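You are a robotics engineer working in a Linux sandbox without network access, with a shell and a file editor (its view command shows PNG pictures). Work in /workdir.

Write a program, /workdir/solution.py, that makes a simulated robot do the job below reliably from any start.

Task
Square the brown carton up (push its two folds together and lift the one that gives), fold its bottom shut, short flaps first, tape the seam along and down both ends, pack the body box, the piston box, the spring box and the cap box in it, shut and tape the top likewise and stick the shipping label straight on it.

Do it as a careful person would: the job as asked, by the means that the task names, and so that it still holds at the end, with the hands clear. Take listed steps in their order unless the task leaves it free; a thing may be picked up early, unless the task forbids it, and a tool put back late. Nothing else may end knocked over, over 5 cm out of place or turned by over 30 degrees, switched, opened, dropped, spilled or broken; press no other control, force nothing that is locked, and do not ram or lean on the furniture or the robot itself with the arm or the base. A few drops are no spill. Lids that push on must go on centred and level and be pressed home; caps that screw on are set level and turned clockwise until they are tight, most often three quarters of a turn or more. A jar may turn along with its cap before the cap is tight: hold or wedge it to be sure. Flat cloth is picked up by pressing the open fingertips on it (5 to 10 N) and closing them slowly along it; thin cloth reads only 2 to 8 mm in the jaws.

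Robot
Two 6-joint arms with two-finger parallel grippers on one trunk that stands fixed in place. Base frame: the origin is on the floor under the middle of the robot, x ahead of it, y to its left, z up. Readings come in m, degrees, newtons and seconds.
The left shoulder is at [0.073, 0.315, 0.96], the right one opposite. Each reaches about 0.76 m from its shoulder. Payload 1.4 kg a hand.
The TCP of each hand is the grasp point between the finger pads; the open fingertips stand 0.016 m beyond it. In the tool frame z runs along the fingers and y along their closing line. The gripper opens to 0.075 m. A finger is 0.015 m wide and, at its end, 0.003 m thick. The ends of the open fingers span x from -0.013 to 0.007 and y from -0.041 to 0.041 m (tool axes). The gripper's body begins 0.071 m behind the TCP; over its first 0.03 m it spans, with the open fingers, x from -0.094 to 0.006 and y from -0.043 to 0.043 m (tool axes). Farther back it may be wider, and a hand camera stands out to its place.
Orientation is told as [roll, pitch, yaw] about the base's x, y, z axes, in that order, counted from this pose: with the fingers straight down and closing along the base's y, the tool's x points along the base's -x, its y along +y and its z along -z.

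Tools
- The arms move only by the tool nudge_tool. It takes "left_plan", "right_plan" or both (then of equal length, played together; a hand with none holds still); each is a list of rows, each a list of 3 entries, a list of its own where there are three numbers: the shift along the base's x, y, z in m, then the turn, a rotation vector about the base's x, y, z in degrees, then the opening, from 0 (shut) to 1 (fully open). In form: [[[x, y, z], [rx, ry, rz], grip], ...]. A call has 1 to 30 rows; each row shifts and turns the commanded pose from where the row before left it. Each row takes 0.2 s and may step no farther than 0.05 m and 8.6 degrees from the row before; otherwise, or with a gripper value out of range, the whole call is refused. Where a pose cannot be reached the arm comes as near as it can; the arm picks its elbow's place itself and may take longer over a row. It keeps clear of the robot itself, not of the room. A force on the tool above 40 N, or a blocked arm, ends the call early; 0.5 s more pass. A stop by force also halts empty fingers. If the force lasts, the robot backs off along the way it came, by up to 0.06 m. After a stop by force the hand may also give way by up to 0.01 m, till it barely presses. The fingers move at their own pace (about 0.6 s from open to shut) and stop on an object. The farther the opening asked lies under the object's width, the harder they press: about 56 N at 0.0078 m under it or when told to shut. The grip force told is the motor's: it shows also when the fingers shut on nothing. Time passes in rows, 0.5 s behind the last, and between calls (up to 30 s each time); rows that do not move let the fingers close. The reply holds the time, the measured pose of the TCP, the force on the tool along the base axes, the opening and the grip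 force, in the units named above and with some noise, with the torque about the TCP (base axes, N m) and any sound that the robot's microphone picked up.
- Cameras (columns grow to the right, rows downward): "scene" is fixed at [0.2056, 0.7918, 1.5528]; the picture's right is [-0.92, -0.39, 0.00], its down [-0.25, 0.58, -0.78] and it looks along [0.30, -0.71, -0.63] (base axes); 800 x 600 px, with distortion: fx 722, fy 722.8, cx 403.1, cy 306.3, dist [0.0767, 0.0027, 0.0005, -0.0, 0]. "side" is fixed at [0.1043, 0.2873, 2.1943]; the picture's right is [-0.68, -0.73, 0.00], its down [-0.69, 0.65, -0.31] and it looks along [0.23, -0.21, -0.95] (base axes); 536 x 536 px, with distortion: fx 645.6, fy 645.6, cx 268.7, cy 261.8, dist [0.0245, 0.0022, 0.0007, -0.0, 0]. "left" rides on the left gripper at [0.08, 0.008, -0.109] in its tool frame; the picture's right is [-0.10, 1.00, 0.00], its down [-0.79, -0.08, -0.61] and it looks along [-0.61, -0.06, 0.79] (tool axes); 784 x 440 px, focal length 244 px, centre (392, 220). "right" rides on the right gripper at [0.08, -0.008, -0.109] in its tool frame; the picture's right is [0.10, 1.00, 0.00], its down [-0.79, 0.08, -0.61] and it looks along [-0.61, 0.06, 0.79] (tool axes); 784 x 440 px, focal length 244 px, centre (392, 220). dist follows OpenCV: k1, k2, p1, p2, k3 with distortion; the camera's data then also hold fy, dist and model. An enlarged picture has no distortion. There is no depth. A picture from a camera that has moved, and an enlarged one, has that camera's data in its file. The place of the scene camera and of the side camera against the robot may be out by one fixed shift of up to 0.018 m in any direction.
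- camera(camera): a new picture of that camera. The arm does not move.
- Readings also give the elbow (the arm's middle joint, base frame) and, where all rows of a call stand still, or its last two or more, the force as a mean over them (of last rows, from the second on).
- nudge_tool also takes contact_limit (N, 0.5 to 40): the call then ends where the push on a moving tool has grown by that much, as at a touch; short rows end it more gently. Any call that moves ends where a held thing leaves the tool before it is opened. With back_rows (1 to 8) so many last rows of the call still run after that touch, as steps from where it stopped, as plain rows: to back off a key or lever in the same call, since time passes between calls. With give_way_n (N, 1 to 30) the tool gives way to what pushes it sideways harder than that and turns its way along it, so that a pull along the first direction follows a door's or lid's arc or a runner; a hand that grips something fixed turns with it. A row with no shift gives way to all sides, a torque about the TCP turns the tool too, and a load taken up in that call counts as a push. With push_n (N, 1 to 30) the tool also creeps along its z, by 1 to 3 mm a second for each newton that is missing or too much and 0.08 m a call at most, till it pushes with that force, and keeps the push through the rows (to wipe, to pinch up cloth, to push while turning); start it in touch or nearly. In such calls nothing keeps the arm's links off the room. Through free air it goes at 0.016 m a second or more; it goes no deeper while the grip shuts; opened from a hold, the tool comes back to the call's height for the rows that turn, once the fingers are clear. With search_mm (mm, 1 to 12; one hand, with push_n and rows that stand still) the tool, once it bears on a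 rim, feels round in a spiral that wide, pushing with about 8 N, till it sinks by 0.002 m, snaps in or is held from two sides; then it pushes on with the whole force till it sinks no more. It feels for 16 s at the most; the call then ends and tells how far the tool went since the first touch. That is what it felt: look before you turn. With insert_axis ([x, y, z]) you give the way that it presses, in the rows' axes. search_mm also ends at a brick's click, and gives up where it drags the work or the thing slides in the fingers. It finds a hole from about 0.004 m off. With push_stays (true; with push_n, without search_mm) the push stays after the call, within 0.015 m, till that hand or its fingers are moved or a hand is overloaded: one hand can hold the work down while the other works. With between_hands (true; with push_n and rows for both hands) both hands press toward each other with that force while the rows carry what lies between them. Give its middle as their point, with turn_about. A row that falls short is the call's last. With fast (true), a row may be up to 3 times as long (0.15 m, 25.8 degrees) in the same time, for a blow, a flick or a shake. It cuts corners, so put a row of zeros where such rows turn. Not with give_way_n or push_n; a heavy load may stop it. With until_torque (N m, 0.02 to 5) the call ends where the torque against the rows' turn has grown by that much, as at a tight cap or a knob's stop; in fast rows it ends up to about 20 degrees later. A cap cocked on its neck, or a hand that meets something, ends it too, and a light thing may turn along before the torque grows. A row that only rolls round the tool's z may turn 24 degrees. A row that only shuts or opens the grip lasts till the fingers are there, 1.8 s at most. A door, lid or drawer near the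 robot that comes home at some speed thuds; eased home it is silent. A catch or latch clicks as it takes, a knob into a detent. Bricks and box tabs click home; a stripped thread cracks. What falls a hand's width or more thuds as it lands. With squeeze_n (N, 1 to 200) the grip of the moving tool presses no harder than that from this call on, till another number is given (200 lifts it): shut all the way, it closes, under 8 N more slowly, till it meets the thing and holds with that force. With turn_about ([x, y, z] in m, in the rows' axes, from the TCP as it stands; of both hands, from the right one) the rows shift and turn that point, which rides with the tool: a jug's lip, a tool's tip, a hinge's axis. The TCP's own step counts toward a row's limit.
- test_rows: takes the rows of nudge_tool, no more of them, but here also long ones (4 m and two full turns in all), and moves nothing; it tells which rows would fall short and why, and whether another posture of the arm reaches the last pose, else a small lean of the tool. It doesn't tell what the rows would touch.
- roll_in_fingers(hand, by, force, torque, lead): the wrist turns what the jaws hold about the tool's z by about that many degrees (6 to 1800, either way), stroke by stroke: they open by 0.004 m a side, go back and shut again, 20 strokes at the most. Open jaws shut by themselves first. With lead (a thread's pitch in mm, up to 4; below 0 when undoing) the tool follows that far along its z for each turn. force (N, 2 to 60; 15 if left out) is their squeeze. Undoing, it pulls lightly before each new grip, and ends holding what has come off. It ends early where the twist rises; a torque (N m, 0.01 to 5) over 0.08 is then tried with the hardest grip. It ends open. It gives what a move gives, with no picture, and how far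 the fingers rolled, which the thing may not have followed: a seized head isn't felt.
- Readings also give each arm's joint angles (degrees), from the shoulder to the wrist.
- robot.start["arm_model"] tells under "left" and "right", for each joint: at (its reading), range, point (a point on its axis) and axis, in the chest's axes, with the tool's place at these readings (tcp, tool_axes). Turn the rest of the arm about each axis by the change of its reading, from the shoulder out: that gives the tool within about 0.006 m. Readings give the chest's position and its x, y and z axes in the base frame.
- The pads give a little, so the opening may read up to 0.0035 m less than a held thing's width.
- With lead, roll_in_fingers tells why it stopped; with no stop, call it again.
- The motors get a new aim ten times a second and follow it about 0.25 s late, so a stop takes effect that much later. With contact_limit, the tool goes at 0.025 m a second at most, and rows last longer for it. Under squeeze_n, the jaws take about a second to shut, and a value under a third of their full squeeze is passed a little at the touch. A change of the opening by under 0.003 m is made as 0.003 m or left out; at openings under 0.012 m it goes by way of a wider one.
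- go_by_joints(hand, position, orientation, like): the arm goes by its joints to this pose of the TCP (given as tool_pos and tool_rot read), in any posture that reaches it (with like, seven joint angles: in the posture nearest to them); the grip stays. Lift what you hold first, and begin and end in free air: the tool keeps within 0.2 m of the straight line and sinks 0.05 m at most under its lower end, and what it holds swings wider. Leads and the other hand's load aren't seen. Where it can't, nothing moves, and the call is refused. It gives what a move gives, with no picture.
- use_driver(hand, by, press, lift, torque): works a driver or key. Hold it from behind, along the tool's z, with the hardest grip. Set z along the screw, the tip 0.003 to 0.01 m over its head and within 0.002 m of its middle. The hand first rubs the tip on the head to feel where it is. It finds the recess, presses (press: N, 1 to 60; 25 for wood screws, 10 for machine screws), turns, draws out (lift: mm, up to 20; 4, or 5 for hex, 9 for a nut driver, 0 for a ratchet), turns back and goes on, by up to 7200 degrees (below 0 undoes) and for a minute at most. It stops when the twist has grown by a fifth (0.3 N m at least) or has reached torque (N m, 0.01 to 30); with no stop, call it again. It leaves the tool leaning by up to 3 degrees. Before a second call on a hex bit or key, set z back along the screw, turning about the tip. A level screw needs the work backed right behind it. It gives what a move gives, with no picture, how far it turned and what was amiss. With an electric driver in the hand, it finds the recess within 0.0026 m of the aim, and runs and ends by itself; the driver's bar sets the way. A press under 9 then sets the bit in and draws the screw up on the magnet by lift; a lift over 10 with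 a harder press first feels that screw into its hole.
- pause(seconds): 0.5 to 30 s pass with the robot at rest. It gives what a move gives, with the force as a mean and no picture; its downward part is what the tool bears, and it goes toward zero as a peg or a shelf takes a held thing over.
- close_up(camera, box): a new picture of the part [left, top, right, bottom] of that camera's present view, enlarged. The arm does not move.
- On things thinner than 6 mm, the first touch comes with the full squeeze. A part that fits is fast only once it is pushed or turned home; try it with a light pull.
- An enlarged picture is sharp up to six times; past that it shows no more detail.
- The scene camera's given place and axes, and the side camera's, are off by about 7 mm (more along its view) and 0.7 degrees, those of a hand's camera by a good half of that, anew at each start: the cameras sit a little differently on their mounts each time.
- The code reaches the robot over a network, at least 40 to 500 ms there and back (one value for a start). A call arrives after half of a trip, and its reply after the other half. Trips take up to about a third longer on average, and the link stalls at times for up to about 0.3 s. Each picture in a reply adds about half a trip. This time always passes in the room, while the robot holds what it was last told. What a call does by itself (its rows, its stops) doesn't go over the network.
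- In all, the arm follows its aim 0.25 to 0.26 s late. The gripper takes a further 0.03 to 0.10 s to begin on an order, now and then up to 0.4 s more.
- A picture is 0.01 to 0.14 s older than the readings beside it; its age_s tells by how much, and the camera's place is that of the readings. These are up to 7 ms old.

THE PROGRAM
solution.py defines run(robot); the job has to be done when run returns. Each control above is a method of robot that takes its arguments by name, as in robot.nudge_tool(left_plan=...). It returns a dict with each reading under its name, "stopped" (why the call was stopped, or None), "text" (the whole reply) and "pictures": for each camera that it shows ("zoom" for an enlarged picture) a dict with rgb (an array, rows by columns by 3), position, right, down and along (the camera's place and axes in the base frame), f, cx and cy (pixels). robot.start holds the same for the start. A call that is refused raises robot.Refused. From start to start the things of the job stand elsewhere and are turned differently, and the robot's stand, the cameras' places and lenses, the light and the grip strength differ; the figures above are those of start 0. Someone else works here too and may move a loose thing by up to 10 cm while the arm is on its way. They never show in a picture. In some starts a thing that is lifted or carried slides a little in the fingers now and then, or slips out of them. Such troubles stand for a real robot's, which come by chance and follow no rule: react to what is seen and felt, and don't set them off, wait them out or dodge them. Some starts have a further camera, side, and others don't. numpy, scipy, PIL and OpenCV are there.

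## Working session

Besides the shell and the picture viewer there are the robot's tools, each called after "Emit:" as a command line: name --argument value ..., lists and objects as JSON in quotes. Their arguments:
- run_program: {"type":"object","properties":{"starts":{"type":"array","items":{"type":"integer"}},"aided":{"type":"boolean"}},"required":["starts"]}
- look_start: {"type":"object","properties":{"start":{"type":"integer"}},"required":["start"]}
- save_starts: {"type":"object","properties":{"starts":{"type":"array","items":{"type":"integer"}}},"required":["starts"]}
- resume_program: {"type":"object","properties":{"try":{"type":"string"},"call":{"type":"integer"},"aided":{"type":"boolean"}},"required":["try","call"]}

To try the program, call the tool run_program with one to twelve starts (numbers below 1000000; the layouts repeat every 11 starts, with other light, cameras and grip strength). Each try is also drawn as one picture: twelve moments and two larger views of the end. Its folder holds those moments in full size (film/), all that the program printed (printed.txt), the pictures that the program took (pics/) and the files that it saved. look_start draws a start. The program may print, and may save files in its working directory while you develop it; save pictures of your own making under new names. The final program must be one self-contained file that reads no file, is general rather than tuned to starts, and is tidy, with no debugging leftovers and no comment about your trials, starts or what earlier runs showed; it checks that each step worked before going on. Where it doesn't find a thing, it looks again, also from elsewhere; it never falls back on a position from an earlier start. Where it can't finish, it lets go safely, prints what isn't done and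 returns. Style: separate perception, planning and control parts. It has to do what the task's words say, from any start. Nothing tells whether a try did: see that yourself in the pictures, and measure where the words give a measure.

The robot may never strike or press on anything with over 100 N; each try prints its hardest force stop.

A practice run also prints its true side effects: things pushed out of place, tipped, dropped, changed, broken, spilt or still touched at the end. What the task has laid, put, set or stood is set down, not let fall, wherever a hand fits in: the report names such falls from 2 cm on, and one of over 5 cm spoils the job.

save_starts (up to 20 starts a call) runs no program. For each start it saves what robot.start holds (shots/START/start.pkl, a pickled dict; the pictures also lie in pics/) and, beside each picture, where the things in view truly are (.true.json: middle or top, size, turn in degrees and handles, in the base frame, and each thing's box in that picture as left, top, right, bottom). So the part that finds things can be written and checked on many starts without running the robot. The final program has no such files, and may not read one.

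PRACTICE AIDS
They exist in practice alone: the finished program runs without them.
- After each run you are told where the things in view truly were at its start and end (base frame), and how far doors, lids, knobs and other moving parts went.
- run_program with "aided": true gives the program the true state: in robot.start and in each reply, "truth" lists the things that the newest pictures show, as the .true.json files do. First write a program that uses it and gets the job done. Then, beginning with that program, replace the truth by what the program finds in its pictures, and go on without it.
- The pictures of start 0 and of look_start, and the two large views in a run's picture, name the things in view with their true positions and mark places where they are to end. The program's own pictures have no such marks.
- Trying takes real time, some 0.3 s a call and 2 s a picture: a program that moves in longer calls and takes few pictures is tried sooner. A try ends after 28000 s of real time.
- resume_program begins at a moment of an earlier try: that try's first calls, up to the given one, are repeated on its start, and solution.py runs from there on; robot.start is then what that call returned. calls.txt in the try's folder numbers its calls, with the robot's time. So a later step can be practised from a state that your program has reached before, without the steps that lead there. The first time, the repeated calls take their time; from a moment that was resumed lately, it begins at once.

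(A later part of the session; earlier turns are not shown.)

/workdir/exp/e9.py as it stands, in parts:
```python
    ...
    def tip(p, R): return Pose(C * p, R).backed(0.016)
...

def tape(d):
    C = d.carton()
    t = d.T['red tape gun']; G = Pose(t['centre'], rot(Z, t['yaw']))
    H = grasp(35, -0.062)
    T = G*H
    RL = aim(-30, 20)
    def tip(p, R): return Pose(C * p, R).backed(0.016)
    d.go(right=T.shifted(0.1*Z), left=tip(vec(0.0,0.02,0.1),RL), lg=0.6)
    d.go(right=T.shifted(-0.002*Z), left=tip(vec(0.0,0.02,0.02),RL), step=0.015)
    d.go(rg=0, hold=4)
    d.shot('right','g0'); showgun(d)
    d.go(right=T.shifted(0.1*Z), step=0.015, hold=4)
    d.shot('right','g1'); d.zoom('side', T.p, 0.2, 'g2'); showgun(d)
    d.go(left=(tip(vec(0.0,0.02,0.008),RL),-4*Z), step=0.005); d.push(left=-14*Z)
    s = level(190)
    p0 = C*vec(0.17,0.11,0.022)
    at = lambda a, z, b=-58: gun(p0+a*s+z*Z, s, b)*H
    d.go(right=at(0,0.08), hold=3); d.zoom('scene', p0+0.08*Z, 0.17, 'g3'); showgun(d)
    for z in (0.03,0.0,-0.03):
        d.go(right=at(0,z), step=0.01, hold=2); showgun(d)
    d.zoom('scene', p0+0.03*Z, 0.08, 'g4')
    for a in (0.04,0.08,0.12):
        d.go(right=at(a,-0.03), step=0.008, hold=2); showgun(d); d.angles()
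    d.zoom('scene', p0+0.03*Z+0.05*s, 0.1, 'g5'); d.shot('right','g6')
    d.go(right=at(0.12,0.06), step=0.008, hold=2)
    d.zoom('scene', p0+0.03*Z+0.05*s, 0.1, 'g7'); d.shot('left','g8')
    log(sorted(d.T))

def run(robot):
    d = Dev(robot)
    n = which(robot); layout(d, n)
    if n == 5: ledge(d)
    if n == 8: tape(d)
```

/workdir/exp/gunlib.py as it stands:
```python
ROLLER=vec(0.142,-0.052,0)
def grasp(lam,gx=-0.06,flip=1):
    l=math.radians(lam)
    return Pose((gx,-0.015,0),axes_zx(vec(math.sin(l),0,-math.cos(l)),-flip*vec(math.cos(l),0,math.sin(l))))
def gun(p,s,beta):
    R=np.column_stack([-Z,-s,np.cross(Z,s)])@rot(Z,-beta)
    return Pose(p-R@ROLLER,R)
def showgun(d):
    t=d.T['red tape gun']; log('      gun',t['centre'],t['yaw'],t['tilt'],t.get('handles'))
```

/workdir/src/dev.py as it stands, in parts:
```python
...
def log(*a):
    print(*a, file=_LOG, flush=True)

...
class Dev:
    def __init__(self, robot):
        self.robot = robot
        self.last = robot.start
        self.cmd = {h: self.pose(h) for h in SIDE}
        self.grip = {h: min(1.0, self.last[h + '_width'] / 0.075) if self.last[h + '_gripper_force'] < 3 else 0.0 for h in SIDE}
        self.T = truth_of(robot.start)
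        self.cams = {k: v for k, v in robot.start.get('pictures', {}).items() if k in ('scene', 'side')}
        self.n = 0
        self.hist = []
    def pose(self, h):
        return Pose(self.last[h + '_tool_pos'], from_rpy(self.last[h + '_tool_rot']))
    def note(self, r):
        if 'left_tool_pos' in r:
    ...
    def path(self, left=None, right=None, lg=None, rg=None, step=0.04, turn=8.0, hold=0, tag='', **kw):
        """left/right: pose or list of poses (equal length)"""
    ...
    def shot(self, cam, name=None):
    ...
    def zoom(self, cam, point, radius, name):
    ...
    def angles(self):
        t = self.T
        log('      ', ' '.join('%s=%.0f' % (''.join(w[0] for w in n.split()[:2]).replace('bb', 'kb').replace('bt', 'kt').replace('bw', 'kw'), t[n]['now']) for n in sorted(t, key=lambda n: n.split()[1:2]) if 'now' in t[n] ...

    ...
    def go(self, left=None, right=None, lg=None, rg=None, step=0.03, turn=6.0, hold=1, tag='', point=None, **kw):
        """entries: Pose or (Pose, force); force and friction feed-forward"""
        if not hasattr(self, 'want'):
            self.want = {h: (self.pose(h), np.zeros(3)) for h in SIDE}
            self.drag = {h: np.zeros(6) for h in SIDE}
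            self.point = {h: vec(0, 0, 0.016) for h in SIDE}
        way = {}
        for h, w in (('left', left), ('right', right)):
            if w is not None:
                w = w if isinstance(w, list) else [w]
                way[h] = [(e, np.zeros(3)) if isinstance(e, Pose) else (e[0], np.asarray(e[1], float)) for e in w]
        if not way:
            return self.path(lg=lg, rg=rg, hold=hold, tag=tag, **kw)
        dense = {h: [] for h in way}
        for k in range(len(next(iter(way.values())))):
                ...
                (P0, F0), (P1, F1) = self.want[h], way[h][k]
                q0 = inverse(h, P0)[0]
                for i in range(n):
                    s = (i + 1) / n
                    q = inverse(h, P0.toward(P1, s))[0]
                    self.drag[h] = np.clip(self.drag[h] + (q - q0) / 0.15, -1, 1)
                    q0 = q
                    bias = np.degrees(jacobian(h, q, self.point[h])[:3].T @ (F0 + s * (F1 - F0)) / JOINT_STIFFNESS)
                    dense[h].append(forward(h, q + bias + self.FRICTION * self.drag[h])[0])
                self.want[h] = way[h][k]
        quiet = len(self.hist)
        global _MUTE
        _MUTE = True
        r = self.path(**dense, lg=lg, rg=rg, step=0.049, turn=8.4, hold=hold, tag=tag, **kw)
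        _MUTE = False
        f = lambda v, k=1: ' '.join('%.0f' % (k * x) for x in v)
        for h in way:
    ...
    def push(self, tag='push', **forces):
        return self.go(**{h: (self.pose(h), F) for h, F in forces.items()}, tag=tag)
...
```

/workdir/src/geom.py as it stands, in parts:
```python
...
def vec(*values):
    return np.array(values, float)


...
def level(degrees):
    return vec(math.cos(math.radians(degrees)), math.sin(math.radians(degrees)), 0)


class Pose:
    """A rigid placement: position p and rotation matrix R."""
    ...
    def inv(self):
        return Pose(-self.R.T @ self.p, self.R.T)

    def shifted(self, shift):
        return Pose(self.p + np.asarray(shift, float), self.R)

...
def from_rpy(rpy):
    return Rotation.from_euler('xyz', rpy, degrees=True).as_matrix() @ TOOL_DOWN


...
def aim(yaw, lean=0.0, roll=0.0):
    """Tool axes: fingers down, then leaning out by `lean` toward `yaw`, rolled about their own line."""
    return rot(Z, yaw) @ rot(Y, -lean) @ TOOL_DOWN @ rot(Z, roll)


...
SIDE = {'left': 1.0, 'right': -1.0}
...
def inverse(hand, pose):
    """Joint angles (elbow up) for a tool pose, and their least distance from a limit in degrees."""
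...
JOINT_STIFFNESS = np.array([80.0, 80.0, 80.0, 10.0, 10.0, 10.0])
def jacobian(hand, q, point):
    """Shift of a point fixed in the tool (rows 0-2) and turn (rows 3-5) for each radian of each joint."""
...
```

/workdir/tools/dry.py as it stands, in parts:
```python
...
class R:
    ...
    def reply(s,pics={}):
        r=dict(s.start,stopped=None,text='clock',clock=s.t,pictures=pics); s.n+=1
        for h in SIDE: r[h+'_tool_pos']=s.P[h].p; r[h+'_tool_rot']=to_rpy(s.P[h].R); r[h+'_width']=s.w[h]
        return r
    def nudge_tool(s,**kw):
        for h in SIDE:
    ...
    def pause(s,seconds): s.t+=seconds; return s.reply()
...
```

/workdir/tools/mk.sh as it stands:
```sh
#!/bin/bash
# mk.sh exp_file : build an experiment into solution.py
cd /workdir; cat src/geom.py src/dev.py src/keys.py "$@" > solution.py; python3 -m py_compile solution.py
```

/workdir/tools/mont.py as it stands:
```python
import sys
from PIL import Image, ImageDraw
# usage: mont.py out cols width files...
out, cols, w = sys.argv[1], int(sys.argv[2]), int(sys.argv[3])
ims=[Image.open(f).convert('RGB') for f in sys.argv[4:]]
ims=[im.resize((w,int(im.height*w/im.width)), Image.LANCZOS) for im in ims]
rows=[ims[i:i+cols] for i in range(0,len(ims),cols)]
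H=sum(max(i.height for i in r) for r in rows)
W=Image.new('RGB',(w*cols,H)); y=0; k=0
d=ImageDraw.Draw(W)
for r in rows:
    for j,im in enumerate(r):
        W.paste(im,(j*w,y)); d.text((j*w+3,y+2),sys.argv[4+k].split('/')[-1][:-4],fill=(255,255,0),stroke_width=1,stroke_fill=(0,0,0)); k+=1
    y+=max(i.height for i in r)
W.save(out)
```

Emit:
run_program --starts '[5,8]' --aided true

```text
start 5: the program ran to its end; ended at 41 s after 19 calls; force stops 0; side effects: carton front bottom is still touched; picture: runs/014_start5/film.png
truly, at the start (base frame, m): brown carton middle [0.545, 0.173, 0.742], turned -88.0 degrees; body box middle [0.437, 0.437, 0.762], turned -88.0 degrees; brown carton inside top [0.503, 0.172, 0.818], turned -88.0 degrees; piston box middle [0.437, 0.349, 0.762], turned -93.0 degrees; spring box middle [0.559, 0.437, 0.762], turned -91.0 degrees; cap box middle [0.559, 0.349, 0.762], turned -87.0 degrees; shipping label middle [0.433, -0.351, 0.815], turned -106.0 degrees; brown carton back bottom flap middle [0.464, 0.021, 0.751], turned to 0.0 degrees (shut 90.0, open 0.0); brown carton right bottom flap middle [0.468, -0.009, 0.744], turned to -0.0 degrees (shut 90.0, open 0.0); brown carton front bottom flap middle [0.459, 0.171, 0.742], turned to 0.0 degrees (shut 90.0, open 0.0); brown carton left bottom flap middle [0.462, 0.201, 0.748], turned to 0.0 degrees (shut 90.0, open 0.0); brown carton back wall middle [0.55, 0.023, 0.751], turned to 178.0 degrees (shut 90.0, open 0.0); brown carton left wall middle [0.544, 0.203, 0.748], turned to 2.0 degrees (shut 90.0, open 0.0); red tape gun middle [0.538, -0.175, 0.769], turned -2.0 degrees; grey goods tray middle [0.498, 0.393, 0.745], turned -90.0 degrees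; brown carton back top flap middle [0.636, 0.026, 0.751], turned to 0.0 degrees (shut 90.0, open 0.0)
truly, at the end (base frame, m): brown carton middle [0.551, 0.178, 0.742], turned -88.0 degrees; body box middle [0.437, 0.437, 0.762], turned -88.0 degrees; brown carton inside top [0.509, 0.176, 0.819], turned -88.0 degrees; piston box middle [0.437, 0.349, 0.762], turned -93.0 degrees; spring box middle [0.559, 0.437, 0.762], turned -91.0 degrees; cap box middle [0.559, 0.349, 0.762], turned -87.0 degrees; shipping label middle [0.433, -0.351, 0.815], turned -106.0 degrees; brown carton front bottom flap middle [0.465, 0.174, 0.742], turned to -0.1 degrees (shut 90.0, open 0.0); brown carton left bottom flap middle [0.467, 0.218, 0.787], turned to 0.1 degrees (shut 90.0, open 0.0); brown carton back bottom flap middle [0.47, 0.05, 0.829], turned to 0.0 degrees (shut 90.0, open 0.0); brown carton right bottom flap middle [0.476, 0.006, 0.784], turned to 0.0 degrees (shut 90.0, open 0.0); brown carton back wall middle [0.557, 0.053, 0.829], turned to 146.1 degrees (shut 90.0, open 0.0); brown carton right wall middle [0.559, 0.009, 0.784], turned to 33.9 degrees (shut 90.0, open 0.0); brown carton left wall middle [0.55, 0.221, 0.787], turned to 33.9 degrees (shut 90.0, open 0.0); red tape gun middle [0.538, -0.175, 0.769], turned -2.0 degrees; brown carton right top flap middle [0.641, 0.013, 0.784], turned to -0.0 degrees (shut 90.0, open 0.0)
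truly, parts that move: brown carton back bottom flap turns from 90 (shut) to 0 (open) degrees: 0 at the start, 0 to 0 on the way, 0 at the end; brown carton right bottom flap turns from 90 (shut) to 0 (open) degrees: -0 at the start, -0 to -0 on the way, 0 at the end; brown carton front bottom flap turns from 90 (shut) to 0 (open) degrees: 0 at the start, -0.1 to 0 on the way, -0.1 at the end; brown carton left bottom flap turns from 90 (shut) to 0 (open) degrees: 0 at the start, 0 to 0.1 on the way, 0.1 at the end; brown carton back wall turns from 90 (shut) to 0 (open) degrees: 178 at the start, 90.1 to 178 on the way, 146.1 at the end; brown carton left wall turns from 90 (shut) to 0 (open) degrees: 2 at the start, 2 to 89.9 on the way, 33.9 at the end; brown carton back top flap turns from 90 (shut) to 0 (open) degrees: 0 at the start, 0 to 0 on the way, 0 at the end; brown carton left top flap turns from 90 (shut) to 0 (open) degrees: 0 at the start, 0 to 0 on the way, 0 at the end

start 8: the program ran to its end; ended at 40 s after 23 calls; force stops 0; side effects: carton left is still touched; tape gun is still touched; picture: runs/014_start8/film.png
truly, at the start (base frame, m): brown carton middle [0.455, 0.102, 0.742], turned -72.0 degrees; body box middle [0.437, 0.387, 0.762], turned -88.0 degrees; brown carton inside top [0.415, 0.089, 0.818], turned -72.0 degrees; piston box middle [0.437, 0.299, 0.762], turned -93.0 degrees; spring box middle [0.559, 0.387, 0.762], turned -91.0 degrees; cap box middle [0.559, 0.299, 0.762], turned -87.0 degrees; shipping label middle [0.434, -0.424, 0.815], turned -98.0 degrees; brown carton back bottom flap middle [0.418, -0.067, 0.751], turned to 0.0 degrees (shut 90.0, open 0.0); brown carton front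 bottom flap middle [0.373, 0.076, 0.742], turned to 0.0 degrees (shut 90.0, open 0.0); brown carton left bottom flap middle [0.368, 0.105, 0.748], turned to 0.0 degrees (shut 90.0, open 0.0); brown carton back wall middle [0.5, -0.041, 0.751], turned to 178.0 degrees (shut 90.0, open 0.0); brown carton left wall middle [0.446, 0.13, 0.748], turned to 2.0 degrees (shut 90.0, open 0.0); red tape gun middle [0.522, -0.212, 0.769], turned 10.0 degrees; brown carton back top flap middle [0.583, -0.015, 0.751], turned to 0.0 degrees (shut 90.0, open 0.0); brown carton front top flap middle [0.538, 0.128, 0.742], turned to 0.0 degrees (shut 90.0, open 0.0); brown carton left top flap middle [0.525, 0.155, 0.748], turned to 0.0 degrees (shut 90.0, open 0.0)
truly, at the end (base frame, m): brown carton middle [0.424, 0.103, 0.742], turned -95.0 degrees; body box middle [0.437, 0.387, 0.762], turned -88.0 degrees; brown carton inside top [0.382, 0.106, 0.818], turned -95.0 degrees; piston box middle [0.437, 0.299, 0.762], turned -93.0 degrees; spring box middle [0.559, 0.387, 0.762], turned -91.0 degrees; cap box middle [0.559, 0.299, 0.762], turned -87.0 degrees; shipping label middle [0.434, -0.424, 0.815], turned -98.0 degrees; brown carton left wall middle [0.426, 0.133, 0.748], turned to 2.0 degrees (shut 90.0, open 0.0); brown carton left top flap middle [0.508, 0.126, 0.748], turned to 0.0 degrees (shut 90.0, open 0.0); brown carton front top flap middle [0.51, 0.096, 0.742], turned to 0.1 degrees (shut 90.0, open 0.0); red tape gun middle [0.405, -0.082, 0.897], turned 1.0 degrees; brown carton left bottom flap middle [0.344, 0.14, 0.748], turned to 0.0 degrees (shut 90.0, open 0.0); brown carton front bottom flap middle [0.337, 0.11, 0.742], turned to 0.1 degrees (shut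 90.0, open 0.0); brown carton back wall middle [0.411, -0.046, 0.751], turned to 178.0 degrees (shut 90.0, open 0.0); brown carton back bottom flap middle [0.325, -0.04, 0.751], turned to 0.0 degrees (shut 90.0, open 0.0); brown carton back top flap middle [0.498, -0.053, 0.75], turned to 0.5 degrees (shut 90.0, open 0.0)
truly, parts that move: brown carton back bottom flap turns from 90 (shut) to 0 (open) degrees: 0 at the start, 0 to 0 on the way, 0 at the end; brown carton front bottom flap turns from 90 (shut) to 0 (open) degrees: 0 at the start, 0 to 0.1 on the way, 0.1 at the end; brown carton left bottom flap turns from 90 (shut) to 0 (open) degrees: 0 at the start, 0 to 0 on the way, 0 at the end; brown carton back wall turns from 90 (shut) to 0 (open) degrees: 178 at the start, 178 to 178 on the way, 178 at the end; brown carton left wall turns from 90 (shut) to 0 (open) degrees: 2 at the start, 2 to 2 on the way, 2 at the end; brown carton back top flap turns from 90 (shut) to 0 (open) degrees: 0 at the start, 0 to 0.5 on the way, 0.5 at the end; brown carton front top flap turns from 90 (shut) to 0 (open) degrees: 0 at the start, 0 to 0.1 on the way, 0.1 at the end; brown carton left top flap turns from 90 (shut) to 0 (open) degrees: 0 at the start, 0 to 0 on the way, 0 at the end
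```

```bash
cd /workdir && cut -c1-110 runs/014_start5/log.txt | tail -32;  cut -c1-110 runs/014_start8/log.txt | tail -36; python3 tools/mont.py tmp/m.png 4 400 runs/014_start5/{a0,a1,a2,a3}.png runs/014_start8/g{1,2,3,4,5,6,7,8}.png
```

```text
began 11:02:49
1  l 387 149 854 | e -1 2 -2 / 0 0 0 | F -1 0 -0 | w0
1  r 511 -104 874 | e -2 1 -2 / 0 0 0 | F -1 0 -1 | w0
2  l 387 148 765 | e -1 0 -2 / 0 0 0 | F 0 -0 0 | w0
2  r 511 -105 768 | e -2 1 0 / 0 0 0 | F 1 1 0 | w0
3  l 383 151 755 | e -5 4 1 / 2 1 0 | F -5 -0 10 | w0
3  r 505 -107 755 | e -8 -2 1 / -0 1 0 | F -1 -1 8 | w0
z0 -0.0006339862073375668
4  l 385 150 761 | e -2 2 -1 / 1 0 0 | F 0 -0 -0 | w0
5  l 423 149 760 | e -1 0 -2 / 0 0 0 | F -1 0 0 | w0
       kb=0 rb=-0 fb=-0 lb=0 kt=0 lt=0 ft=0 kw=178 lw=2 | [0.551, 0.172, 0.742] -89.0 0
6 push l 421 148 756 | e -3 -1 -4 / -0 1 -0 | F -2 0 16 | w0
       kb=0 rb=-0 fb=-0 lb=0 kt=0 lt=0 ft=0 kw=178 lw=2 | [0.551, 0.172, 0.742] -89.0 0
8  r 507 -86 756 | e -7 6 3 / 1 2 1 | F -2 -7 5 | w0
       kb=0 rb=-0 fb=-0 lb=0 kt=0 lt=0 ft=0 kw=178 lw=2 | [0.551, 0.173, 0.742] -89.0 0
9  r 511 -83 778 | e -2 7 1 / 1 1 1 | F 0 -4 -2 | w0
       kb=0 rb=-0 fb=-0 lb=0 kt=0 lt=0 ft=0 kw=170 lw=10 | [0.551, 0.176, 0.742] -88.0 0
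10  r 513 -73 810 | e -1 8 4 / 2 -0 1 | F -0 -3 -1 | w0
       kb=0 rb=-0 fb=-0 lb=0 kt=0 lt=0 ft=0 kw=158 lw=22 | [0.551, 0.177, 0.742] -88.0 0
11  r 512 -46 855 | e -1 6 6 / 2 -0 1 | F 1 -3 0 | w0
       kb=0 rb=-0 fb=-0 lb=0 kt=0 lt=0 ft=0 kw=137 lw=43 | [0.551, 0.177, 0.742] -88.0 0
13  r 511 -10 883 | e -2 12 8 / 2 -0 1 | F -2 -4 1 | w0
       kb=0 rb=-0 fb=-0 lb=0 kt=0 lt=0 ft=0 rt=-0 kw=119 lw=61 rw=61 | [0.551, 0.178, 0.742] -88.0 0
14  r 510 27 895 | e -2 14 4 / 3 -1 1 | F -0 -3 0 | w0
       kb=0 rb=-0 fb=-0 lb=0 kt=0 lt=0 ft=0 rt=-0 kw=103 lw=77 rw=77 | [0.551, 0.178, 0.742] -88.0 0
15  r 506 60 891 | e -5 8 -7 / 1 1 1 | F -1 -3 -1 | w0
       kb=0 rb=-0 fb=-0 lb=0 kt=0 lt=0 ft=0 rt=-0 kw=90 lw=90 rw=90 | [0.551, 0.178, 0.742] -88.0 0
17  r 506 -58 901 | e -2 1 0 / 0 0 0 | F 0 1 0 | w0
       kb=0 rb=0 fb=-0 lb=0 kt=0 lt=0 ft=0 rt=-0 kw=146 lw=34 rw=90 | [0.551, 0.178, 0.742] -88.0 0
       kb=0 rb=0 fb=-0 lb=0 kt=0 lt=0 ft=0 rt=-0 kw=146 lw=34 rw=34 | [0.551, 0.178, 0.742] -88.0 0
began 11:02:48
1  l 470 111 856 | e 1 -0 -1 / -0 -0 0 | F -2 2 -0 | w45
1  r 462 -238 867 | e -1 0 -2 / -0 1 -0 | F 0 1 2 | w75
2  l 469 110 777 | e -0 -1 -0 / -0 -0 0 | F -0 -0 1 | w45
2  r 462 -237 766 | e -2 0 -1 / 0 0 -0 | F 0 0 1 | w75
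3  r t9 463 -237 766 | e 4 1 6 / 0 -1 -0 | F -1 -2 3 | w22
      gun [0.523, -0.209, 0.77] 12.0 1 [[0.435, -0.245, 0.77]]
5  r 439 -241 847 | e -25 -4 -22 / -1 6 0 | F 0 0 -5 | w22
      gun [0.497, -0.213, 0.842] 12.0 7 [[0.41, -0.249, 0.853]]
8  l 466 112 769 | e -3 1 4 / 0 1 0 | F -1 0 8 | w45
9 push l 465 112 768 | e -1 0 -1 / 0 0 0 | F 1 0 12 | w45
10  r 456 -55 953 | e -5 -3 -30 / -2 8 -2 | F 0 -1 -3 | w22
      gun [0.524, -0.06, 0.911] 1.0 85 [[0.442, -0.064, 0.959]]
12  r 461 -53 924 | e -0 -0 -10 / -1 3 -1 | F -0 0 -1 | w22
      gun [0.532, -0.056, 0.888] 3.0 86 [[0.446, -0.062, 0.928]]
13  r 464 -50 907 | e 3 2 3 / 0 -3 -0 | F 0 0 1 | w22
      gun [0.539, -0.052, 0.878] 5.0 86 [[0.45, -0.06, 0.91]]
14  r 466 -50 886 | e 5 3 12 / 0 -6 0 | F -1 -0 2 | w22
      gun [0.543, -0.05, 0.861] 5.0 86 [[0.452, -0.059, 0.888]]
16  r 435 -58 884 | e 13 1 11 / -1 -7 -1 | F 3 0 -1 | w22
      gun [0.512, -0.06, 0.86] 4.0 85 [[0.42, -0.068, 0.885]]
       kb=0 fb=0 lb=0 rb=-0 kt=0 ft=0 lt=0 kw=178 lw=2 | [0.446, 0.1, 0.742] -79.0 0
17  r 403 -68 882 | e 21 -1 8 / -1 -8 -3 | F 5 -1 -2 | w22
      gun [0.48, -0.073, 0.859] 1.0 84 [[0.388, -0.077, 0.882]]
       kb=0 fb=0 lb=0 rb=-0 kt=0 ft=0 lt=0 kw=178 lw=2 | [0.437, 0.1, 0.742] -85.0 0
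18  r 368 -77 882 | e 25 -4 8 / -2 -8 -4 | F 5 -1 -2 | w22
      gun [0.446, -0.084, 0.859] -1.0 83 [[0.353, -0.085, 0.881]]
       kb=0 fb=0 lb=0 rb=-0 kt=0 ft=0 lt=0 kw=178 lw=2 | [0.427, 0.102, 0.742] -92.0 0
21  r 337 -76 938 | e -6 -3 -25 / -2 7 -2 | F -0 -0 -5 | w22
['back bottom flap', 'back top flap', 'back wall', 'body box', 'brown carton', 'cap box', 'front bottom flap',
```

View /workdir/tmp/m.png

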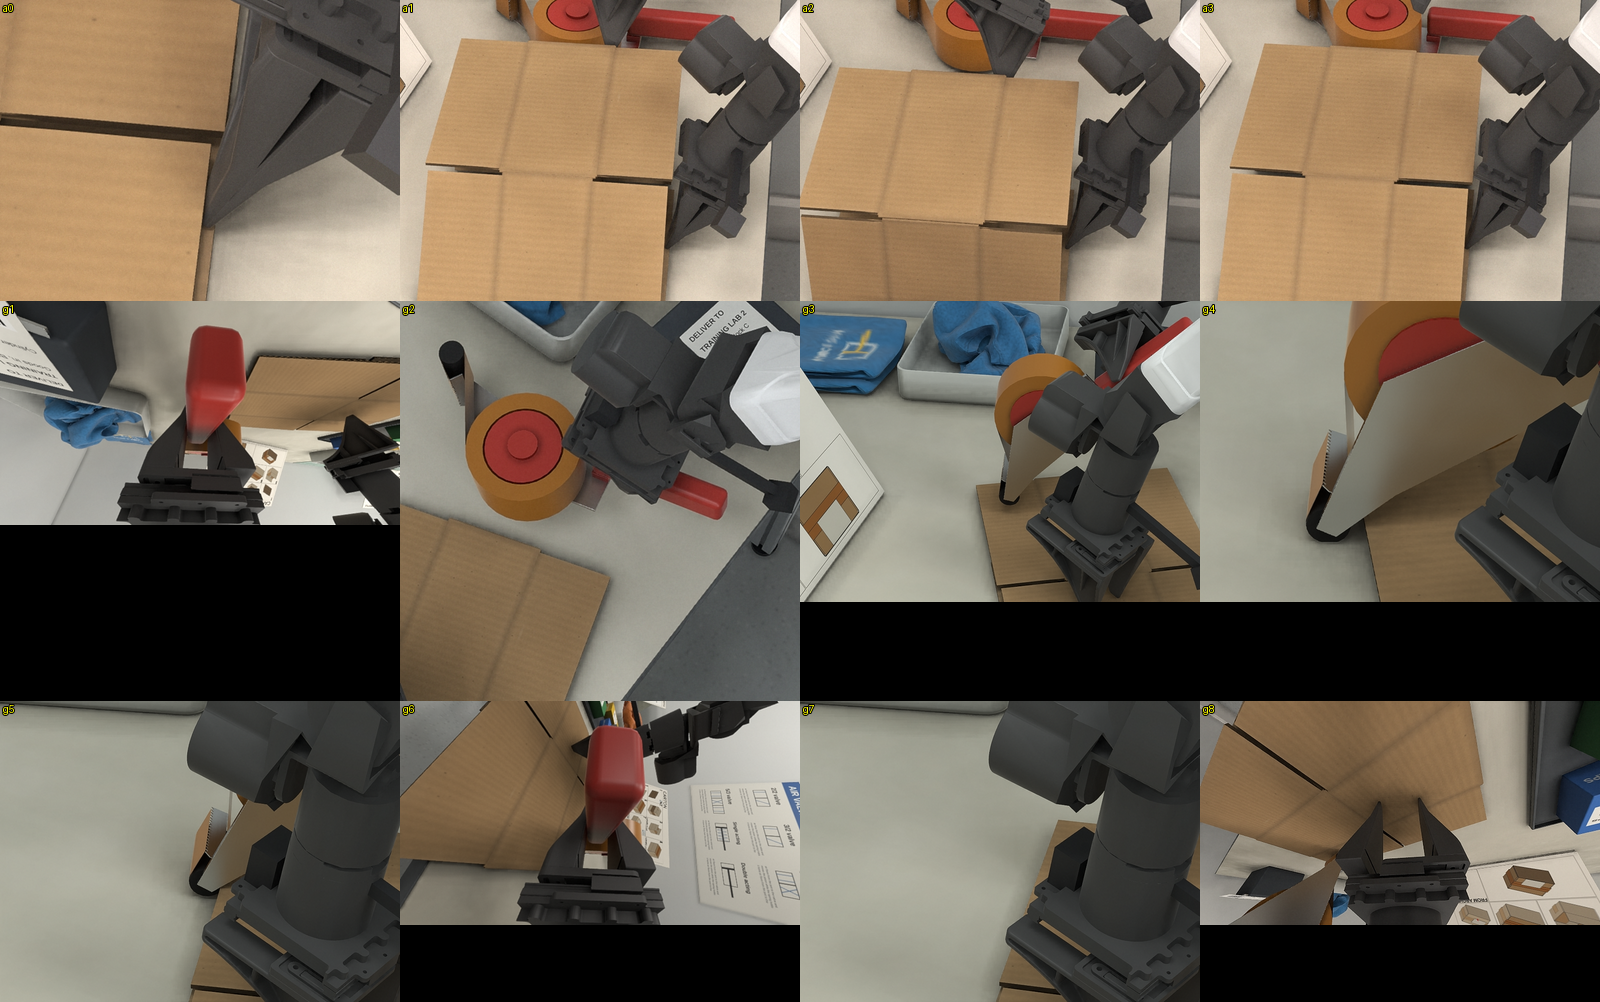

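```bash
cd /workdir
cat > tmp/fw.py <<'EOF'
import sys,pickle; sys.path.insert(0,'src')
from geom import *
exec(open('exp/gunlib.py').read())
H=pickle.load(open('runs/014_start8/hist.pkl','rb'))
A=[];b=[]
Hg=grasp(35,-0.062).inv()
for x in H:
    r=x['r']; 
    if r['right_width']>0.03: continue
    P=Pose(r['right_tool_pos'],from_rpy(r['right_tool_rot'])); q=inverse('right',P)[0]; qc=inverse('right',Pose(*x['cmd']['right']))[0]
    g=[t for t in r.get('truth',[]) if t['name']=='red tape gun']
    print(round(r['clock']),np.round(q).astype(int),np.round(q-qc,1), np.round((P*Hg).p-g[0]['centre'],3) if g else '', np.round(r['right_force'],1),np.round(r['right_moment'],2))
    if r['clock']>10 and P.p[2]>0.84 and (P*Hg*ROLLER)[2]>0.77 or 10<r['clock']<14:
        J0=jacobian('right',q,Hg*vec(0,0,0))[:3].T@-Z; J1=jacobian('right',q,Hg*vec(1,0,0))[:3].T@-Z-J0
        A.append(np.c_[J0,J1][3:]); b.append((np.radians(q-qc)*JOINT_STIFFNESS)[3:])
c=np.linalg.lstsq(np.vstack(A),np.concatenate(b),rcond=None)[0]; print(len(A),c,c[1]/c[0])
EOF
python3 tmp/fw.py
```

```text
9 [  8  30 126 -11  89  -1] [ 0.1 -0.8 -0.2  0.   0.1  0.5] [-0.002 -0.003 -0.004] [-0.9 -1.5  3. ] [0.12 0.22 0.01]
13 [  8  16 120  15  89  -1] [0.1 2.1 2.1 2.7 0.1 0.2] [-0.    -0.002 -0.001] [ 0.   0.1 -4.9] [-0.14  0.32 -0.02]
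15 [  8  16 120  15  89  -1] [0.1 2.1 2.  2.8 0.1 0.1] [ 0.    -0.002 -0.002] [ 0.5 -0.2 -5.2] [-0.14  0.28  0.01]
17 [  8  16 120  15  89  -1] [0.1 2.1 2.1 2.7 0.1 0.1] [-0.001 -0.002 -0.002] [ 0.2  0.4 -4.7] [-0.17  0.33  0.01]
22 [ 12  24 119 -16  39  93] [-0.1  0.6  1.   4.3  2.9  0.8] [-0.011  0.012  0.014] [ 0.1 -0.6 -3.4] [ 0.02  0.31 -0.01]
24 [ 12  31 121 -30  38  93] [-0.  -0.3  0.2  1.   2.1  0.7] [-0.012  0.012  0.013] [-0.5  0.2 -0.8] [ 0.01  0.02 -0.06]
26 [ 12  36 122 -39  37  91] [ 0.  -0.8 -0.4 -2.   1.4 -0.7] [-0.014  0.012  0.011] [0.  0.2 0.8] [ 0.03 -0.32  0.04]
28 [ 12  40 121 -45  37  90] [ 0.  -1.7 -0.3 -2.9  1.  -2. ] [-0.015  0.011  0.011] [-0.9 -0.2  2.2] [ 0.02 -0.49 -0.09]
30 [ 12  36 131 -52  39  90] [-0.2  0.4 -1.6 -2.6  1.6 -2.6] [-0.015  0.011  0.011] [ 3.3  0.1 -0.7] [ 0.08 -0.6   0.11]
33 [ 12  33 141 -59  41  90] [-0.4  0.9 -1.6 -4.1  3.1 -2.5] [-0.015  0.013  0.011] [ 4.6 -1.  -1.8] [ 0.12 -0.52  0.01]
35 [ 12  30 151 -67  42  90] [-0.7  0.6 -1.5 -4.3  4.4 -2.7] [-0.015  0.013  0.011] [ 5.  -1.4 -2.2] [-0.02 -0.59 -0.05]
39 [ 13   6 150 -29  40  94] [0.1 2.2 1.9 3.3 2.1 0.8] [-0.011  0.013  0.014] [-0.5 -0.2 -5.1] [0.   0.26 0.02]
7 [ 2.59743671 -0.03137224] -0.012078152827592545
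```

```bash
cd /workdir && python3 - <<'EOF'
s=open('src/dev.py').read()
s=s.replace("""            self.point = {h: vec(0, 0, 0.016) for h in SIDE}
""","")
s=s.replace("""        self.hist = []
""","""        self.hist = []
        self.point = {h: vec(0, 0, 0.016) for h in SIDE}
        self.load = {h: None for h in SIDE}
""")
s=s.replace("""                    dense[h].append(""","""                    if self.load[h] is not None:
                        bias += np.degrees(jacobian(h, q, self.load[h][0])[2] * self.load[h][1] / JOINT_STIFFNESS)
                    dense[h].append(""")
s=s.replace("""        return r
    def push(""","""        self.keep()
        return r
    def keep(self):
        pickle.dump({k: getattr(self, k) for k in ('cmd', 'grip', 'want', 'drag', 'point', 'load', 'T', 'n') if hasattr(self, k)}, open('state%03d.pkl' % self.n, 'wb'), ) if False else None
        pack = lambda v: ('Pose', v.p, v.R) if isinstance(v, Pose) else {k: pack(x) for k, x in v.items()} if isinstance(v, dict) else tuple(pack(x) for x in v) if isinstance(v, tuple) else v
        self.states = getattr(self, 'states', {})
        self.states[self.n] = pack({k: getattr(self, k) for k in ('cmd', 'grip', 'want', 'drag', 'point', 'load', 'T') if hasattr(self, k)})
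        pickle.dump(self.states, open('states.pkl', 'wb'))
    def restore(self, run, n):
        un = lambda v: Pose(v[1], v[2]) if isinstance(v, tuple) and len(v) == 3 and isinstance(v[0], str) else {k: un(x) for k, x in v.items()} if isinstance(v, dict) else tuple(un(x) for x in v) if isinstance(v, tuple) else v
        S = pickle.load(open('/workdir/runs/%s/states.pkl' % run, 'rb'))
        for k, v in un(S[max(m for m in S if m <= n)]).items():
            setattr(self, k, v)
        self.n = n
    def push(""")
s=s.replace("""        pickle.dump({k: getattr(self, k) for k in ('cmd', 'grip', 'want', 'drag', 'point', 'load', 'T', 'n') if hasattr(self, k)}, open('state%03d.pkl' % self.n, 'wb'), ) if False else None
""","")
open('src/dev.py','w').write(s)

s=open('exp/e9.py').read()
a=s.index("    th = 2\n"); b=s.index("def tape")
s=s[:a]+'''    def release(th):
        n = C.R@vec(math.sin(math.radians(th)),0,-math.cos(math.radians(th)))
        return n
    def sweep(t0, t1):
        d.go(right=[at(t,min(2.5,0.5+t/20)) for t in np.linspace(t0,t1,2+int(abs(t1-t0)/8))[1:]], step=0.012, hold=1); d.angles()
    def off():
        d.go(right=d.want['right'][0].shifted(0.02*ex), step=0.01, hold=3); d.angles()
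    sweep(2,20); sweep(20,2); off(); d.go(right=at(2,0))
    sweep(2,45); sweep(45,10); off()
    th = d.T['left wall']['now']; d.go(right=at(th,0))
    sweep(th,70); sweep(70,15); off()
    th = d.T['left wall']['now']; d.go(right=at(th,0))
    sweep(th,90)
    R2 = aim(55, 40)
    def over(th):
        t = math.radians(th); u = vec(math.cos(t),0,math.sin(t)); n = vec(-math.sin(t),0,math.cos(t))
        return (tip(vec(0.105,0.0,0.004)+0.125*u-0.006*n, R2), C.R@(3*n))
    def back(th):
        d.go(right=[over(t) for t in np.linspace(th,90,4)[1:]]+[over(90)[0].shifted(0.12*ex+0.01*Z)], step=0.015, hold=3); d.angles()
    d.go(right=d.pose('right').shifted(0.12*ex+0.01*Z), step=0.015, hold=3); d.angles()
    d.go(right=over(90)[0].shifted(0.12*ex+0.01*Z))
    d.go(right=over(90), step=0.015); d.angles(); robot = d.robot
    robot.pause(seconds=15); back(90)
    for top in (110,125,138):
        d.go(right=[over(t) for t in np.linspace(90,top,5)], step=0.015, hold=2); d.angles()
        back(top)
    d.zoom('scene', C*vec(0.07,-0.05,0.05), 0.16, 'a3'); d.angles()

'''+s[b:]
a=s.index("    s = level(190)"); b=s.index("def run")
s=s[:a]+'''    s = level(190)
    p0 = C*vec(0.17,0.07,0.024)
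    d.load['right'] = (H.inv().p, 2.8); d.point['right'] = H.inv()*ROLLER
    fix = vec(-0.012,0.012,0.015)
    at = lambda a, z, b=-56: gun(p0+a*s+z*Z+fix, s, b)*H
    d.go(right=at(0,0.06), hold=3); showgun(d)
    d.go(right=[at(0,0.01),(at(0,-0.005),-5*Z)], step=0.01, hold=2); showgun(d)
    d.zoom('side', p0+0.03*Z, 0.08, 'g3')
    for a in (0.03,0.06,0.10,0.13):
        d.go(right=(at(a,-0.005),-5*Z+2*s), step=0.008, hold=2); showgun(d); d.angles()
    d.zoom('side', p0+0.03*Z+0.05*s, 0.1, 'g4'); d.shot('left','g5')
    d.go(right=at(0.13,0.06), step=0.008, hold=2); showgun(d)
    d.zoom('scene', p0+0.03*Z+0.05*s, 0.1, 'g6'); d.shot('left','g7')
    d.go(right=[at(0.05,0.08),at(0.0,0.08,-30)], step=0.008, hold=2); showgun(d)
    d.zoom('scene', p0+0.03*Z+0.05*s, 0.1, 'g8'); d.shot('left','g9')
    log(sorted(d.T))

'''+s[b:]
s=s.replace("tip(vec(0.0,0.02,","tip(vec(0.0,-0.04,")
open('exp/e10.py','w').write(s)
EOF
tools/mk.sh exp/gunlib.py exp/e10.py && python3 tools/dry.py 5 && python3 tools/dry.py 8
```

```text
   !! margin right -7.8 [ 40.9853  78.3123  13.9335  49.8827  79.202  -10.8962]
   !! margin right -8.0 [42.5215 80.934  13.7741 47.384  80.6809 -9.6228]
   !! margin right -7.9 [ 21.1016  38.8944  76.6009  28.8507  68.5379 -27.463 ]
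start 5 calls 33 t 97
start 8 calls 25 t 38
```

```bash
cd /workdir && sed -i 's/R2 = aim(55, 40)/R2 = aim(50, 55)/' exp/e10.py && tools/mk.sh exp/gunlib.py exp/e10.py && python3 tools/dry.py 5
```

```text
start 5 calls 33 t 97
```

Emit:
run_program --starts '[5,8]' --aided true

```text
start 5: the program ran to its end; ended at 99 s after 33 calls; force stops 0; side effects: carton front bottom is still touched; picture: runs/015_start5/film.png
truly, at the start (base frame, m): brown carton middle [0.545, 0.173, 0.742], turned -88.0 degrees; body box middle [0.437, 0.437, 0.762], turned -88.0 degrees; brown carton inside top [0.503, 0.172, 0.818], turned -88.0 degrees; piston box middle [0.437, 0.349, 0.762], turned -93.0 degrees; spring box middle [0.559, 0.437, 0.762], turned -91.0 degrees; cap box middle [0.559, 0.349, 0.762], turned -87.0 degrees; shipping label middle [0.433, -0.351, 0.815], turned -106.0 degrees; brown carton back bottom flap middle [0.464, 0.021, 0.751], turned to 0.0 degrees (shut 90.0, open 0.0); brown carton right bottom flap middle [0.468, -0.009, 0.744], turned to -0.0 degrees (shut 90.0, open 0.0); brown carton front bottom flap middle [0.459, 0.171, 0.742], turned to 0.0 degrees (shut 90.0, open 0.0); brown carton left bottom flap middle [0.462, 0.201, 0.748], turned to 0.0 degrees (shut 90.0, open 0.0); brown carton back wall middle [0.55, 0.023, 0.751], turned to 178.0 degrees (shut 90.0, open 0.0); brown carton left wall middle [0.544, 0.203, 0.748], turned to 2.0 degrees (shut 90.0, open 0.0); red tape gun middle [0.538, -0.175, 0.769], turned -2.0 degrees; grey goods tray middle [0.498, 0.393, 0.745], turned -90.0 degrees; brown carton back top flap middle [0.636, 0.026, 0.751], turned to 0.0 degrees (shut 90.0, open 0.0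)
truly, at the end (base frame, m): brown carton middle [0.551, 0.177, 0.742], turned -88.0 degrees; body box middle [0.437, 0.437, 0.762], turned -88.0 degrees; brown carton inside top [0.509, 0.175, 0.819], turned -88.0 degrees; piston box middle [0.437, 0.349, 0.762], turned -93.0 degrees; spring box middle [0.559, 0.437, 0.762], turned -91.0 degrees; cap box middle [0.559, 0.349, 0.762], turned -87.0 degrees; shipping label middle [0.433, -0.351, 0.815], turned -106.0 degrees; brown carton front bottom flap middle [0.465, 0.174, 0.742], turned to -0.1 degrees (shut 90.0, open 0.0); brown carton left bottom flap middle [0.468, 0.213, 0.779], turned to 0.2 degrees (shut 90.0, open 0.0); brown carton back wall middle [0.556, 0.043, 0.812], turned to 153.6 degrees (shut 90.0, open 0.0); brown carton right wall middle [0.558, 0.004, 0.775], turned to 26.4 degrees (shut 90.0, open 0.0); brown carton back bottom flap middle [0.47, 0.04, 0.812], turned to 0.0 degrees (shut 90.0, open 0.0); brown carton left wall middle [0.55, 0.216, 0.779], turned to 26.4 degrees (shut 90.0, open 0.0); brown carton right bottom flap middle [0.475, 0.001, 0.775], turned to 0.3 degrees (shut 90.0, open 0.0); red tape gun middle [0.538, -0.176, 0.769], turned -2.0 degrees; brown carton right top flap middle [0.64, 0.007, 0.775], turned to -0.0 degrees (shut 90.0, open 0.0)
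truly, parts that move: brown carton back bottom flap turns from 90 (shut) to 0 (open) degrees: 0 at the start, 0 to 0 on the way, 0 at the end; brown carton right bottom flap turns from 90 (shut) to 0 (open) degrees: -0 at the start, -0 to 0.3 on the way, 0.3 at the end; brown carton front bottom flap turns from 90 (shut) to 0 (open) degrees: 0 at the start, -0.1 to 0 on the way, -0.1 at the end; brown carton left bottom flap turns from 90 (shut) to 0 (open) degrees: 0 at the start, 0 to 0.2 on the way, 0.2 at the end; brown carton back wall turns from 90 (shut) to 0 (open) degrees: 178 at the start, 94.1 to 178 on the way, 153.6 at the end; brown carton left wall turns from 90 (shut) to 0 (open) degrees: 2 at the start, 2 to 85.9 on the way, 26.4 at the end; brown carton back top flap turns from 90 (shut) to 0 (open) degrees: 0 at the start, 0 to 0 on the way, 0 at the end; brown carton left top flap turns from 90 (shut) to 0 (open) degrees: 0 at the start, 0 to 0 on the way, 0 at the end

start 8: the program ran to its end; ended at 47 s after 25 calls; force stops 0; side effects: carton left bottom is still touched; tape gun is still touched; picture: runs/015_start8/film.png
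truly, at the start (base frame, m): brown carton middle [0.455, 0.102, 0.742], turned -72.0 degrees; body box middle [0.437, 0.387, 0.762], turned -88.0 degrees; brown carton inside top [0.415, 0.089, 0.818], turned -72.0 degrees; piston box middle [0.437, 0.299, 0.762], turned -93.0 degrees; spring box middle [0.559, 0.387, 0.762], turned -91.0 degrees; cap box middle [0.559, 0.299, 0.762], turned -87.0 degrees; shipping label middle [0.434, -0.424, 0.815], turned -98.0 degrees; brown carton back bottom flap middle [0.418, -0.067, 0.751], turned to 0.0 degrees (shut 90.0, open 0.0); brown carton front bottom flap middle [0.373, 0.076, 0.742], turned to 0.0 degrees (shut 90.0, open 0.0); brown carton left bottom flap middle [0.368, 0.105, 0.748], turned to 0.0 degrees (shut 90.0, open 0.0); brown carton back wall middle [0.5, -0.041, 0.751], turned to 178.0 degrees (shut 90.0, open 0.0); brown carton left wall middle [0.446, 0.13, 0.748], turned to 2.0 degrees (shut 90.0, open 0.0); red tape gun middle [0.522, -0.212, 0.769], turned 10.0 degrees; brown carton back top flap middle [0.583, -0.015, 0.751], turned to 0.0 degrees (shut 90.0, open 0.0); brown carton front top flap middle [0.538, 0.128, 0.742], turned to 0.0 degrees (shut 90.0, open 0.0); brown carton left top flap middle [0.525, 0.155, 0.748], turned to 0.0 degrees (shut 90.0, open 0.0)
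truly, at the end (base frame, m): brown carton middle [0.455, 0.102, 0.742], turned -72.0 degrees; body box middle [0.437, 0.387, 0.762], turned -88.0 degrees; brown carton inside top [0.415, 0.089, 0.818], turned -72.0 degrees; piston box middle [0.437, 0.299, 0.762], turned -93.0 degrees; spring box middle [0.559, 0.387, 0.762], turned -91.0 degrees; cap box middle [0.559, 0.299, 0.762], turned -87.0 degrees; shipping label middle [0.434, -0.424, 0.815], turned -98.0 degrees; brown carton left bottom flap middle [0.367, 0.105, 0.748], turned to 0.3 degrees (shut 90.0, open 0.0); brown carton left wall middle [0.446, 0.13, 0.748], turned to 2.0 degrees (shut 90.0, open 0.0); brown carton front bottom flap middle [0.373, 0.076, 0.742], turned to 0.1 degrees (shut 90.0, open 0.0); red tape gun middle [0.54, -0.042, 0.984], turned -2.0 degrees; brown carton left top flap middle [0.525, 0.155, 0.748], turned to 0.0 degrees (shut 90.0, open 0.0); brown carton front top flap middle [0.537, 0.128, 0.742], turned to 0.0 degrees (shut 90.0, open 0.0); brown carton back wall middle [0.5, -0.041, 0.751], turned to 178.0 degrees (shut 90.0, open 0.0); brown carton back bottom flap middle [0.418, -0.067, 0.751], turned to 0.4 degrees (shut 90.0, open 0.0); brown carton back top flap middle [0.583, -0.015, 0.751], turned to 0.5 degrees (shut 90.0, open 0.0)
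truly, parts that move: brown carton back bottom flap turns from 90 (shut) to 0 (open) degrees: 0 at the start, 0 to 0.4 on the way, 0.4 at the end; brown carton front bottom flap turns from 90 (shut) to 0 (open) degrees: 0 at the start, 0 to 0.1 on the way, 0.1 at the end; brown carton left bottom flap turns from 90 (shut) to 0 (open) degrees: 0 at the start, 0 to 0.3 on the way, 0.3 at the end; brown carton back wall turns from 90 (shut) to 0 (open) degrees: 178 at the start, 178 to 178 on the way, 178 at the end; brown carton left wall turns from 90 (shut) to 0 (open) degrees: 2 at the start, 2 to 2 on the way, 2 at the end; brown carton back top flap turns from 90 (shut) to 0 (open) degrees: 0 at the start, 0 to 0.5 on the way, 0.5 at the end; brown carton front top flap turns from 90 (shut) to 0 (open) degrees: 0 at the start, 0 to 0 on the way, 0 at the end; brown carton left top flap turns from 90 (shut) to 0 (open) degrees: 0 at the start, 0 to 0 on the way, 0 at the end
```

```bash
cd /workdir && cut -c1-110 runs/015_start5/log.txt | tail -52 | sed 's/kb=.*kw/kw/' | awk '/kw/{printf " %s\n",$2;next}{printf "%s",$0}' | cut -c1-100;  cut -c1-110 runs/015_start8/log.txt | grep -v kb= | tail -20; python3 tools/mont.py tmp/m.png 4 400 runs/015_start8/g{3,4,5,6,7,8,9}.png runs/015_start5/a3.png
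```

```text
3  r 505 -108 755 | e -8 -3 1 / -0 1 0 | F -1 -2 7 | w0z0 -0.00053525991831671064  l 383 152 759 | e
6 push l 420 148 756 | e -3 -1 -4 / -0 1 -0 | F -2 -0 18 | w0 lw=2
8  r 506 -86 756 | e -7 6 3 / 1 2 1 | F -2 -7 5 | w0 lw=2
9  r 508 -83 789 | e -6 2 -8 / 1 1 1 | F -0 -3 -2 | w0 lw=14
10  r 509 -85 756 | e -5 7 4 / 1 1 1 | F -1 -5 4 | w0 lw=2
11  r 513 -104 756 | e -1 8 4 / 1 -0 1 | F 0 2 -0 | w0 lw=2
12  r 512 -84 756 | e -2 8 4 / 2 0 1 | F -2 -6 1 | w013  r 511 -53 848 | e -2 -1 -2 / -0 0 0 | F 0 -
14  r 512 -83 776 | e -2 8 4 / 1 0 1 | F 0 -4 1 | w0 lw=10
15  r 512 -110 771 | e -2 1 -1 / 0 0 0 | F 1 0 0 | w0 lw=9
16  r 513 -84 774 | e -1 7 4 / 2 -0 1 | F -1 -5 1 | w017  r 511 3 887 | e -1 2 1 / 0 0 0 | F -1 -4 2
18  r 513 -75 792 | e -1 13 8 / 3 -0 2 | F 1 -3 1 | w0 lw=20
19  r 511 -106 782 | e -3 2 -2 / 0 0 1 | F 2 1 -1 | w0 lw=20
20  r 507 -75 794 | e -7 10 -2 / 2 1 1 | F 0 -2 -1 | w021  r 504 51 886 | e -7 -1 -12 / -1 2 0 | F -
22  r 504 -70 892 | e -2 -0 -4 / -0 0 0 | F 1 1 -1 | w0 lw=29
23  r 546 -69 889 | e -1 0 -1 / -0 0 -0 | F 0 -0 1 | w024  r 539 68 888 | e -6 17 8 / 2 -1 2 | F -1 
25  r 547 -69 889 | e 1 -0 -1 / 0 0 0 | F 2 1 0 | w0 lw=29
26  r 533 107 872 | e -11 13 -2 / 1 1 2 | F -1 -1 1 | w0 lw=29
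27  r 546 -68 889 | e -1 1 -1 / 0 0 0 | F 2 1 -0 | w0 lw=29
28  r 531 133 851 | e -12 9 -10 / 0 2 2 | F -2 -1 -0 | w0 lw=29
29  r 547 -68 888 | e -0 1 -2 / 0 0 0 | F 2 1 -0 | w0 lw=29
30  r 529 148 826 | e -14 2 -17 / -1 3 1 | F -2 -1 0 | w0 lw=26
31  r 546 -68 887 | e -0 1 -3 / -0 0 0 | F 0 -1 -0 | w0 lw=26
 lw=26
      gun [0.497, -0.213, 0.842] 12.0 7 [[0.41, -0.25, 0.853]]
8  l 409 93 769 | e -3 0 4 / 0 0 0 | F -1 1 10 | w45
9 push l 407 93 769 | e -2 1 -0 / 0 0 -0 | F 2 -0 13 | w45
10  r 415 -52 976 | e -1 -0 -9 / -1 3 -1 | F -1 0 -4 | w22
      gun [0.484, -0.054, 0.937] 3.0 86 [[0.4, -0.061, 0.981]]
11  r 417 -51 920 | e 1 1 -1 / -0 1 -0 | F 1 0 3 | w22
      gun [0.488, -0.051, 0.887] 4.0 86 [[0.402, -0.06, 0.926]]
13  r 383 -56 921 | e -3 1 0 / 0 1 0 | F 2 1 2 | w22
      gun [0.456, -0.056, 0.887] 5.0 86 [[0.37, -0.066, 0.927]]
14  r 352 -61 921 | e -4 2 0 / 0 1 1 | F 1 0 2 | w22
      gun [0.425, -0.061, 0.887] 6.0 87 [[0.339, -0.07, 0.927]]
15  r 311 -68 921 | e -6 1 0 / 1 1 1 | F 2 0 2 | w22
      gun [0.384, -0.067, 0.887] 6.0 87 [[0.298, -0.078, 0.927]]
16  r 281 -72 922 | e -7 2 1 / 1 1 1 | F 1 0 3 | w22
      gun [0.354, -0.072, 0.887] 7.0 87 [[0.268, -0.082, 0.927]]
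19  r 286 -74 978 | e -2 0 -8 / -1 4 -1 | F 1 1 -4 | w22
      gun [0.355, -0.077, 0.938] 3.0 86 [[0.271, -0.083, 0.982]]
23  r 492 -39 1046 | e -1 -1 -11 / -1 3 -1 | F -2 0 -5 | w22
      gun [0.54, -0.042, 0.984] -2.0 85 [[0.483, -0.043, 1.06]]
['back bottom flap', 'back top flap', 'back wall', 'body box', 'brown carton', 'cap box', 'front bottom flap',
```

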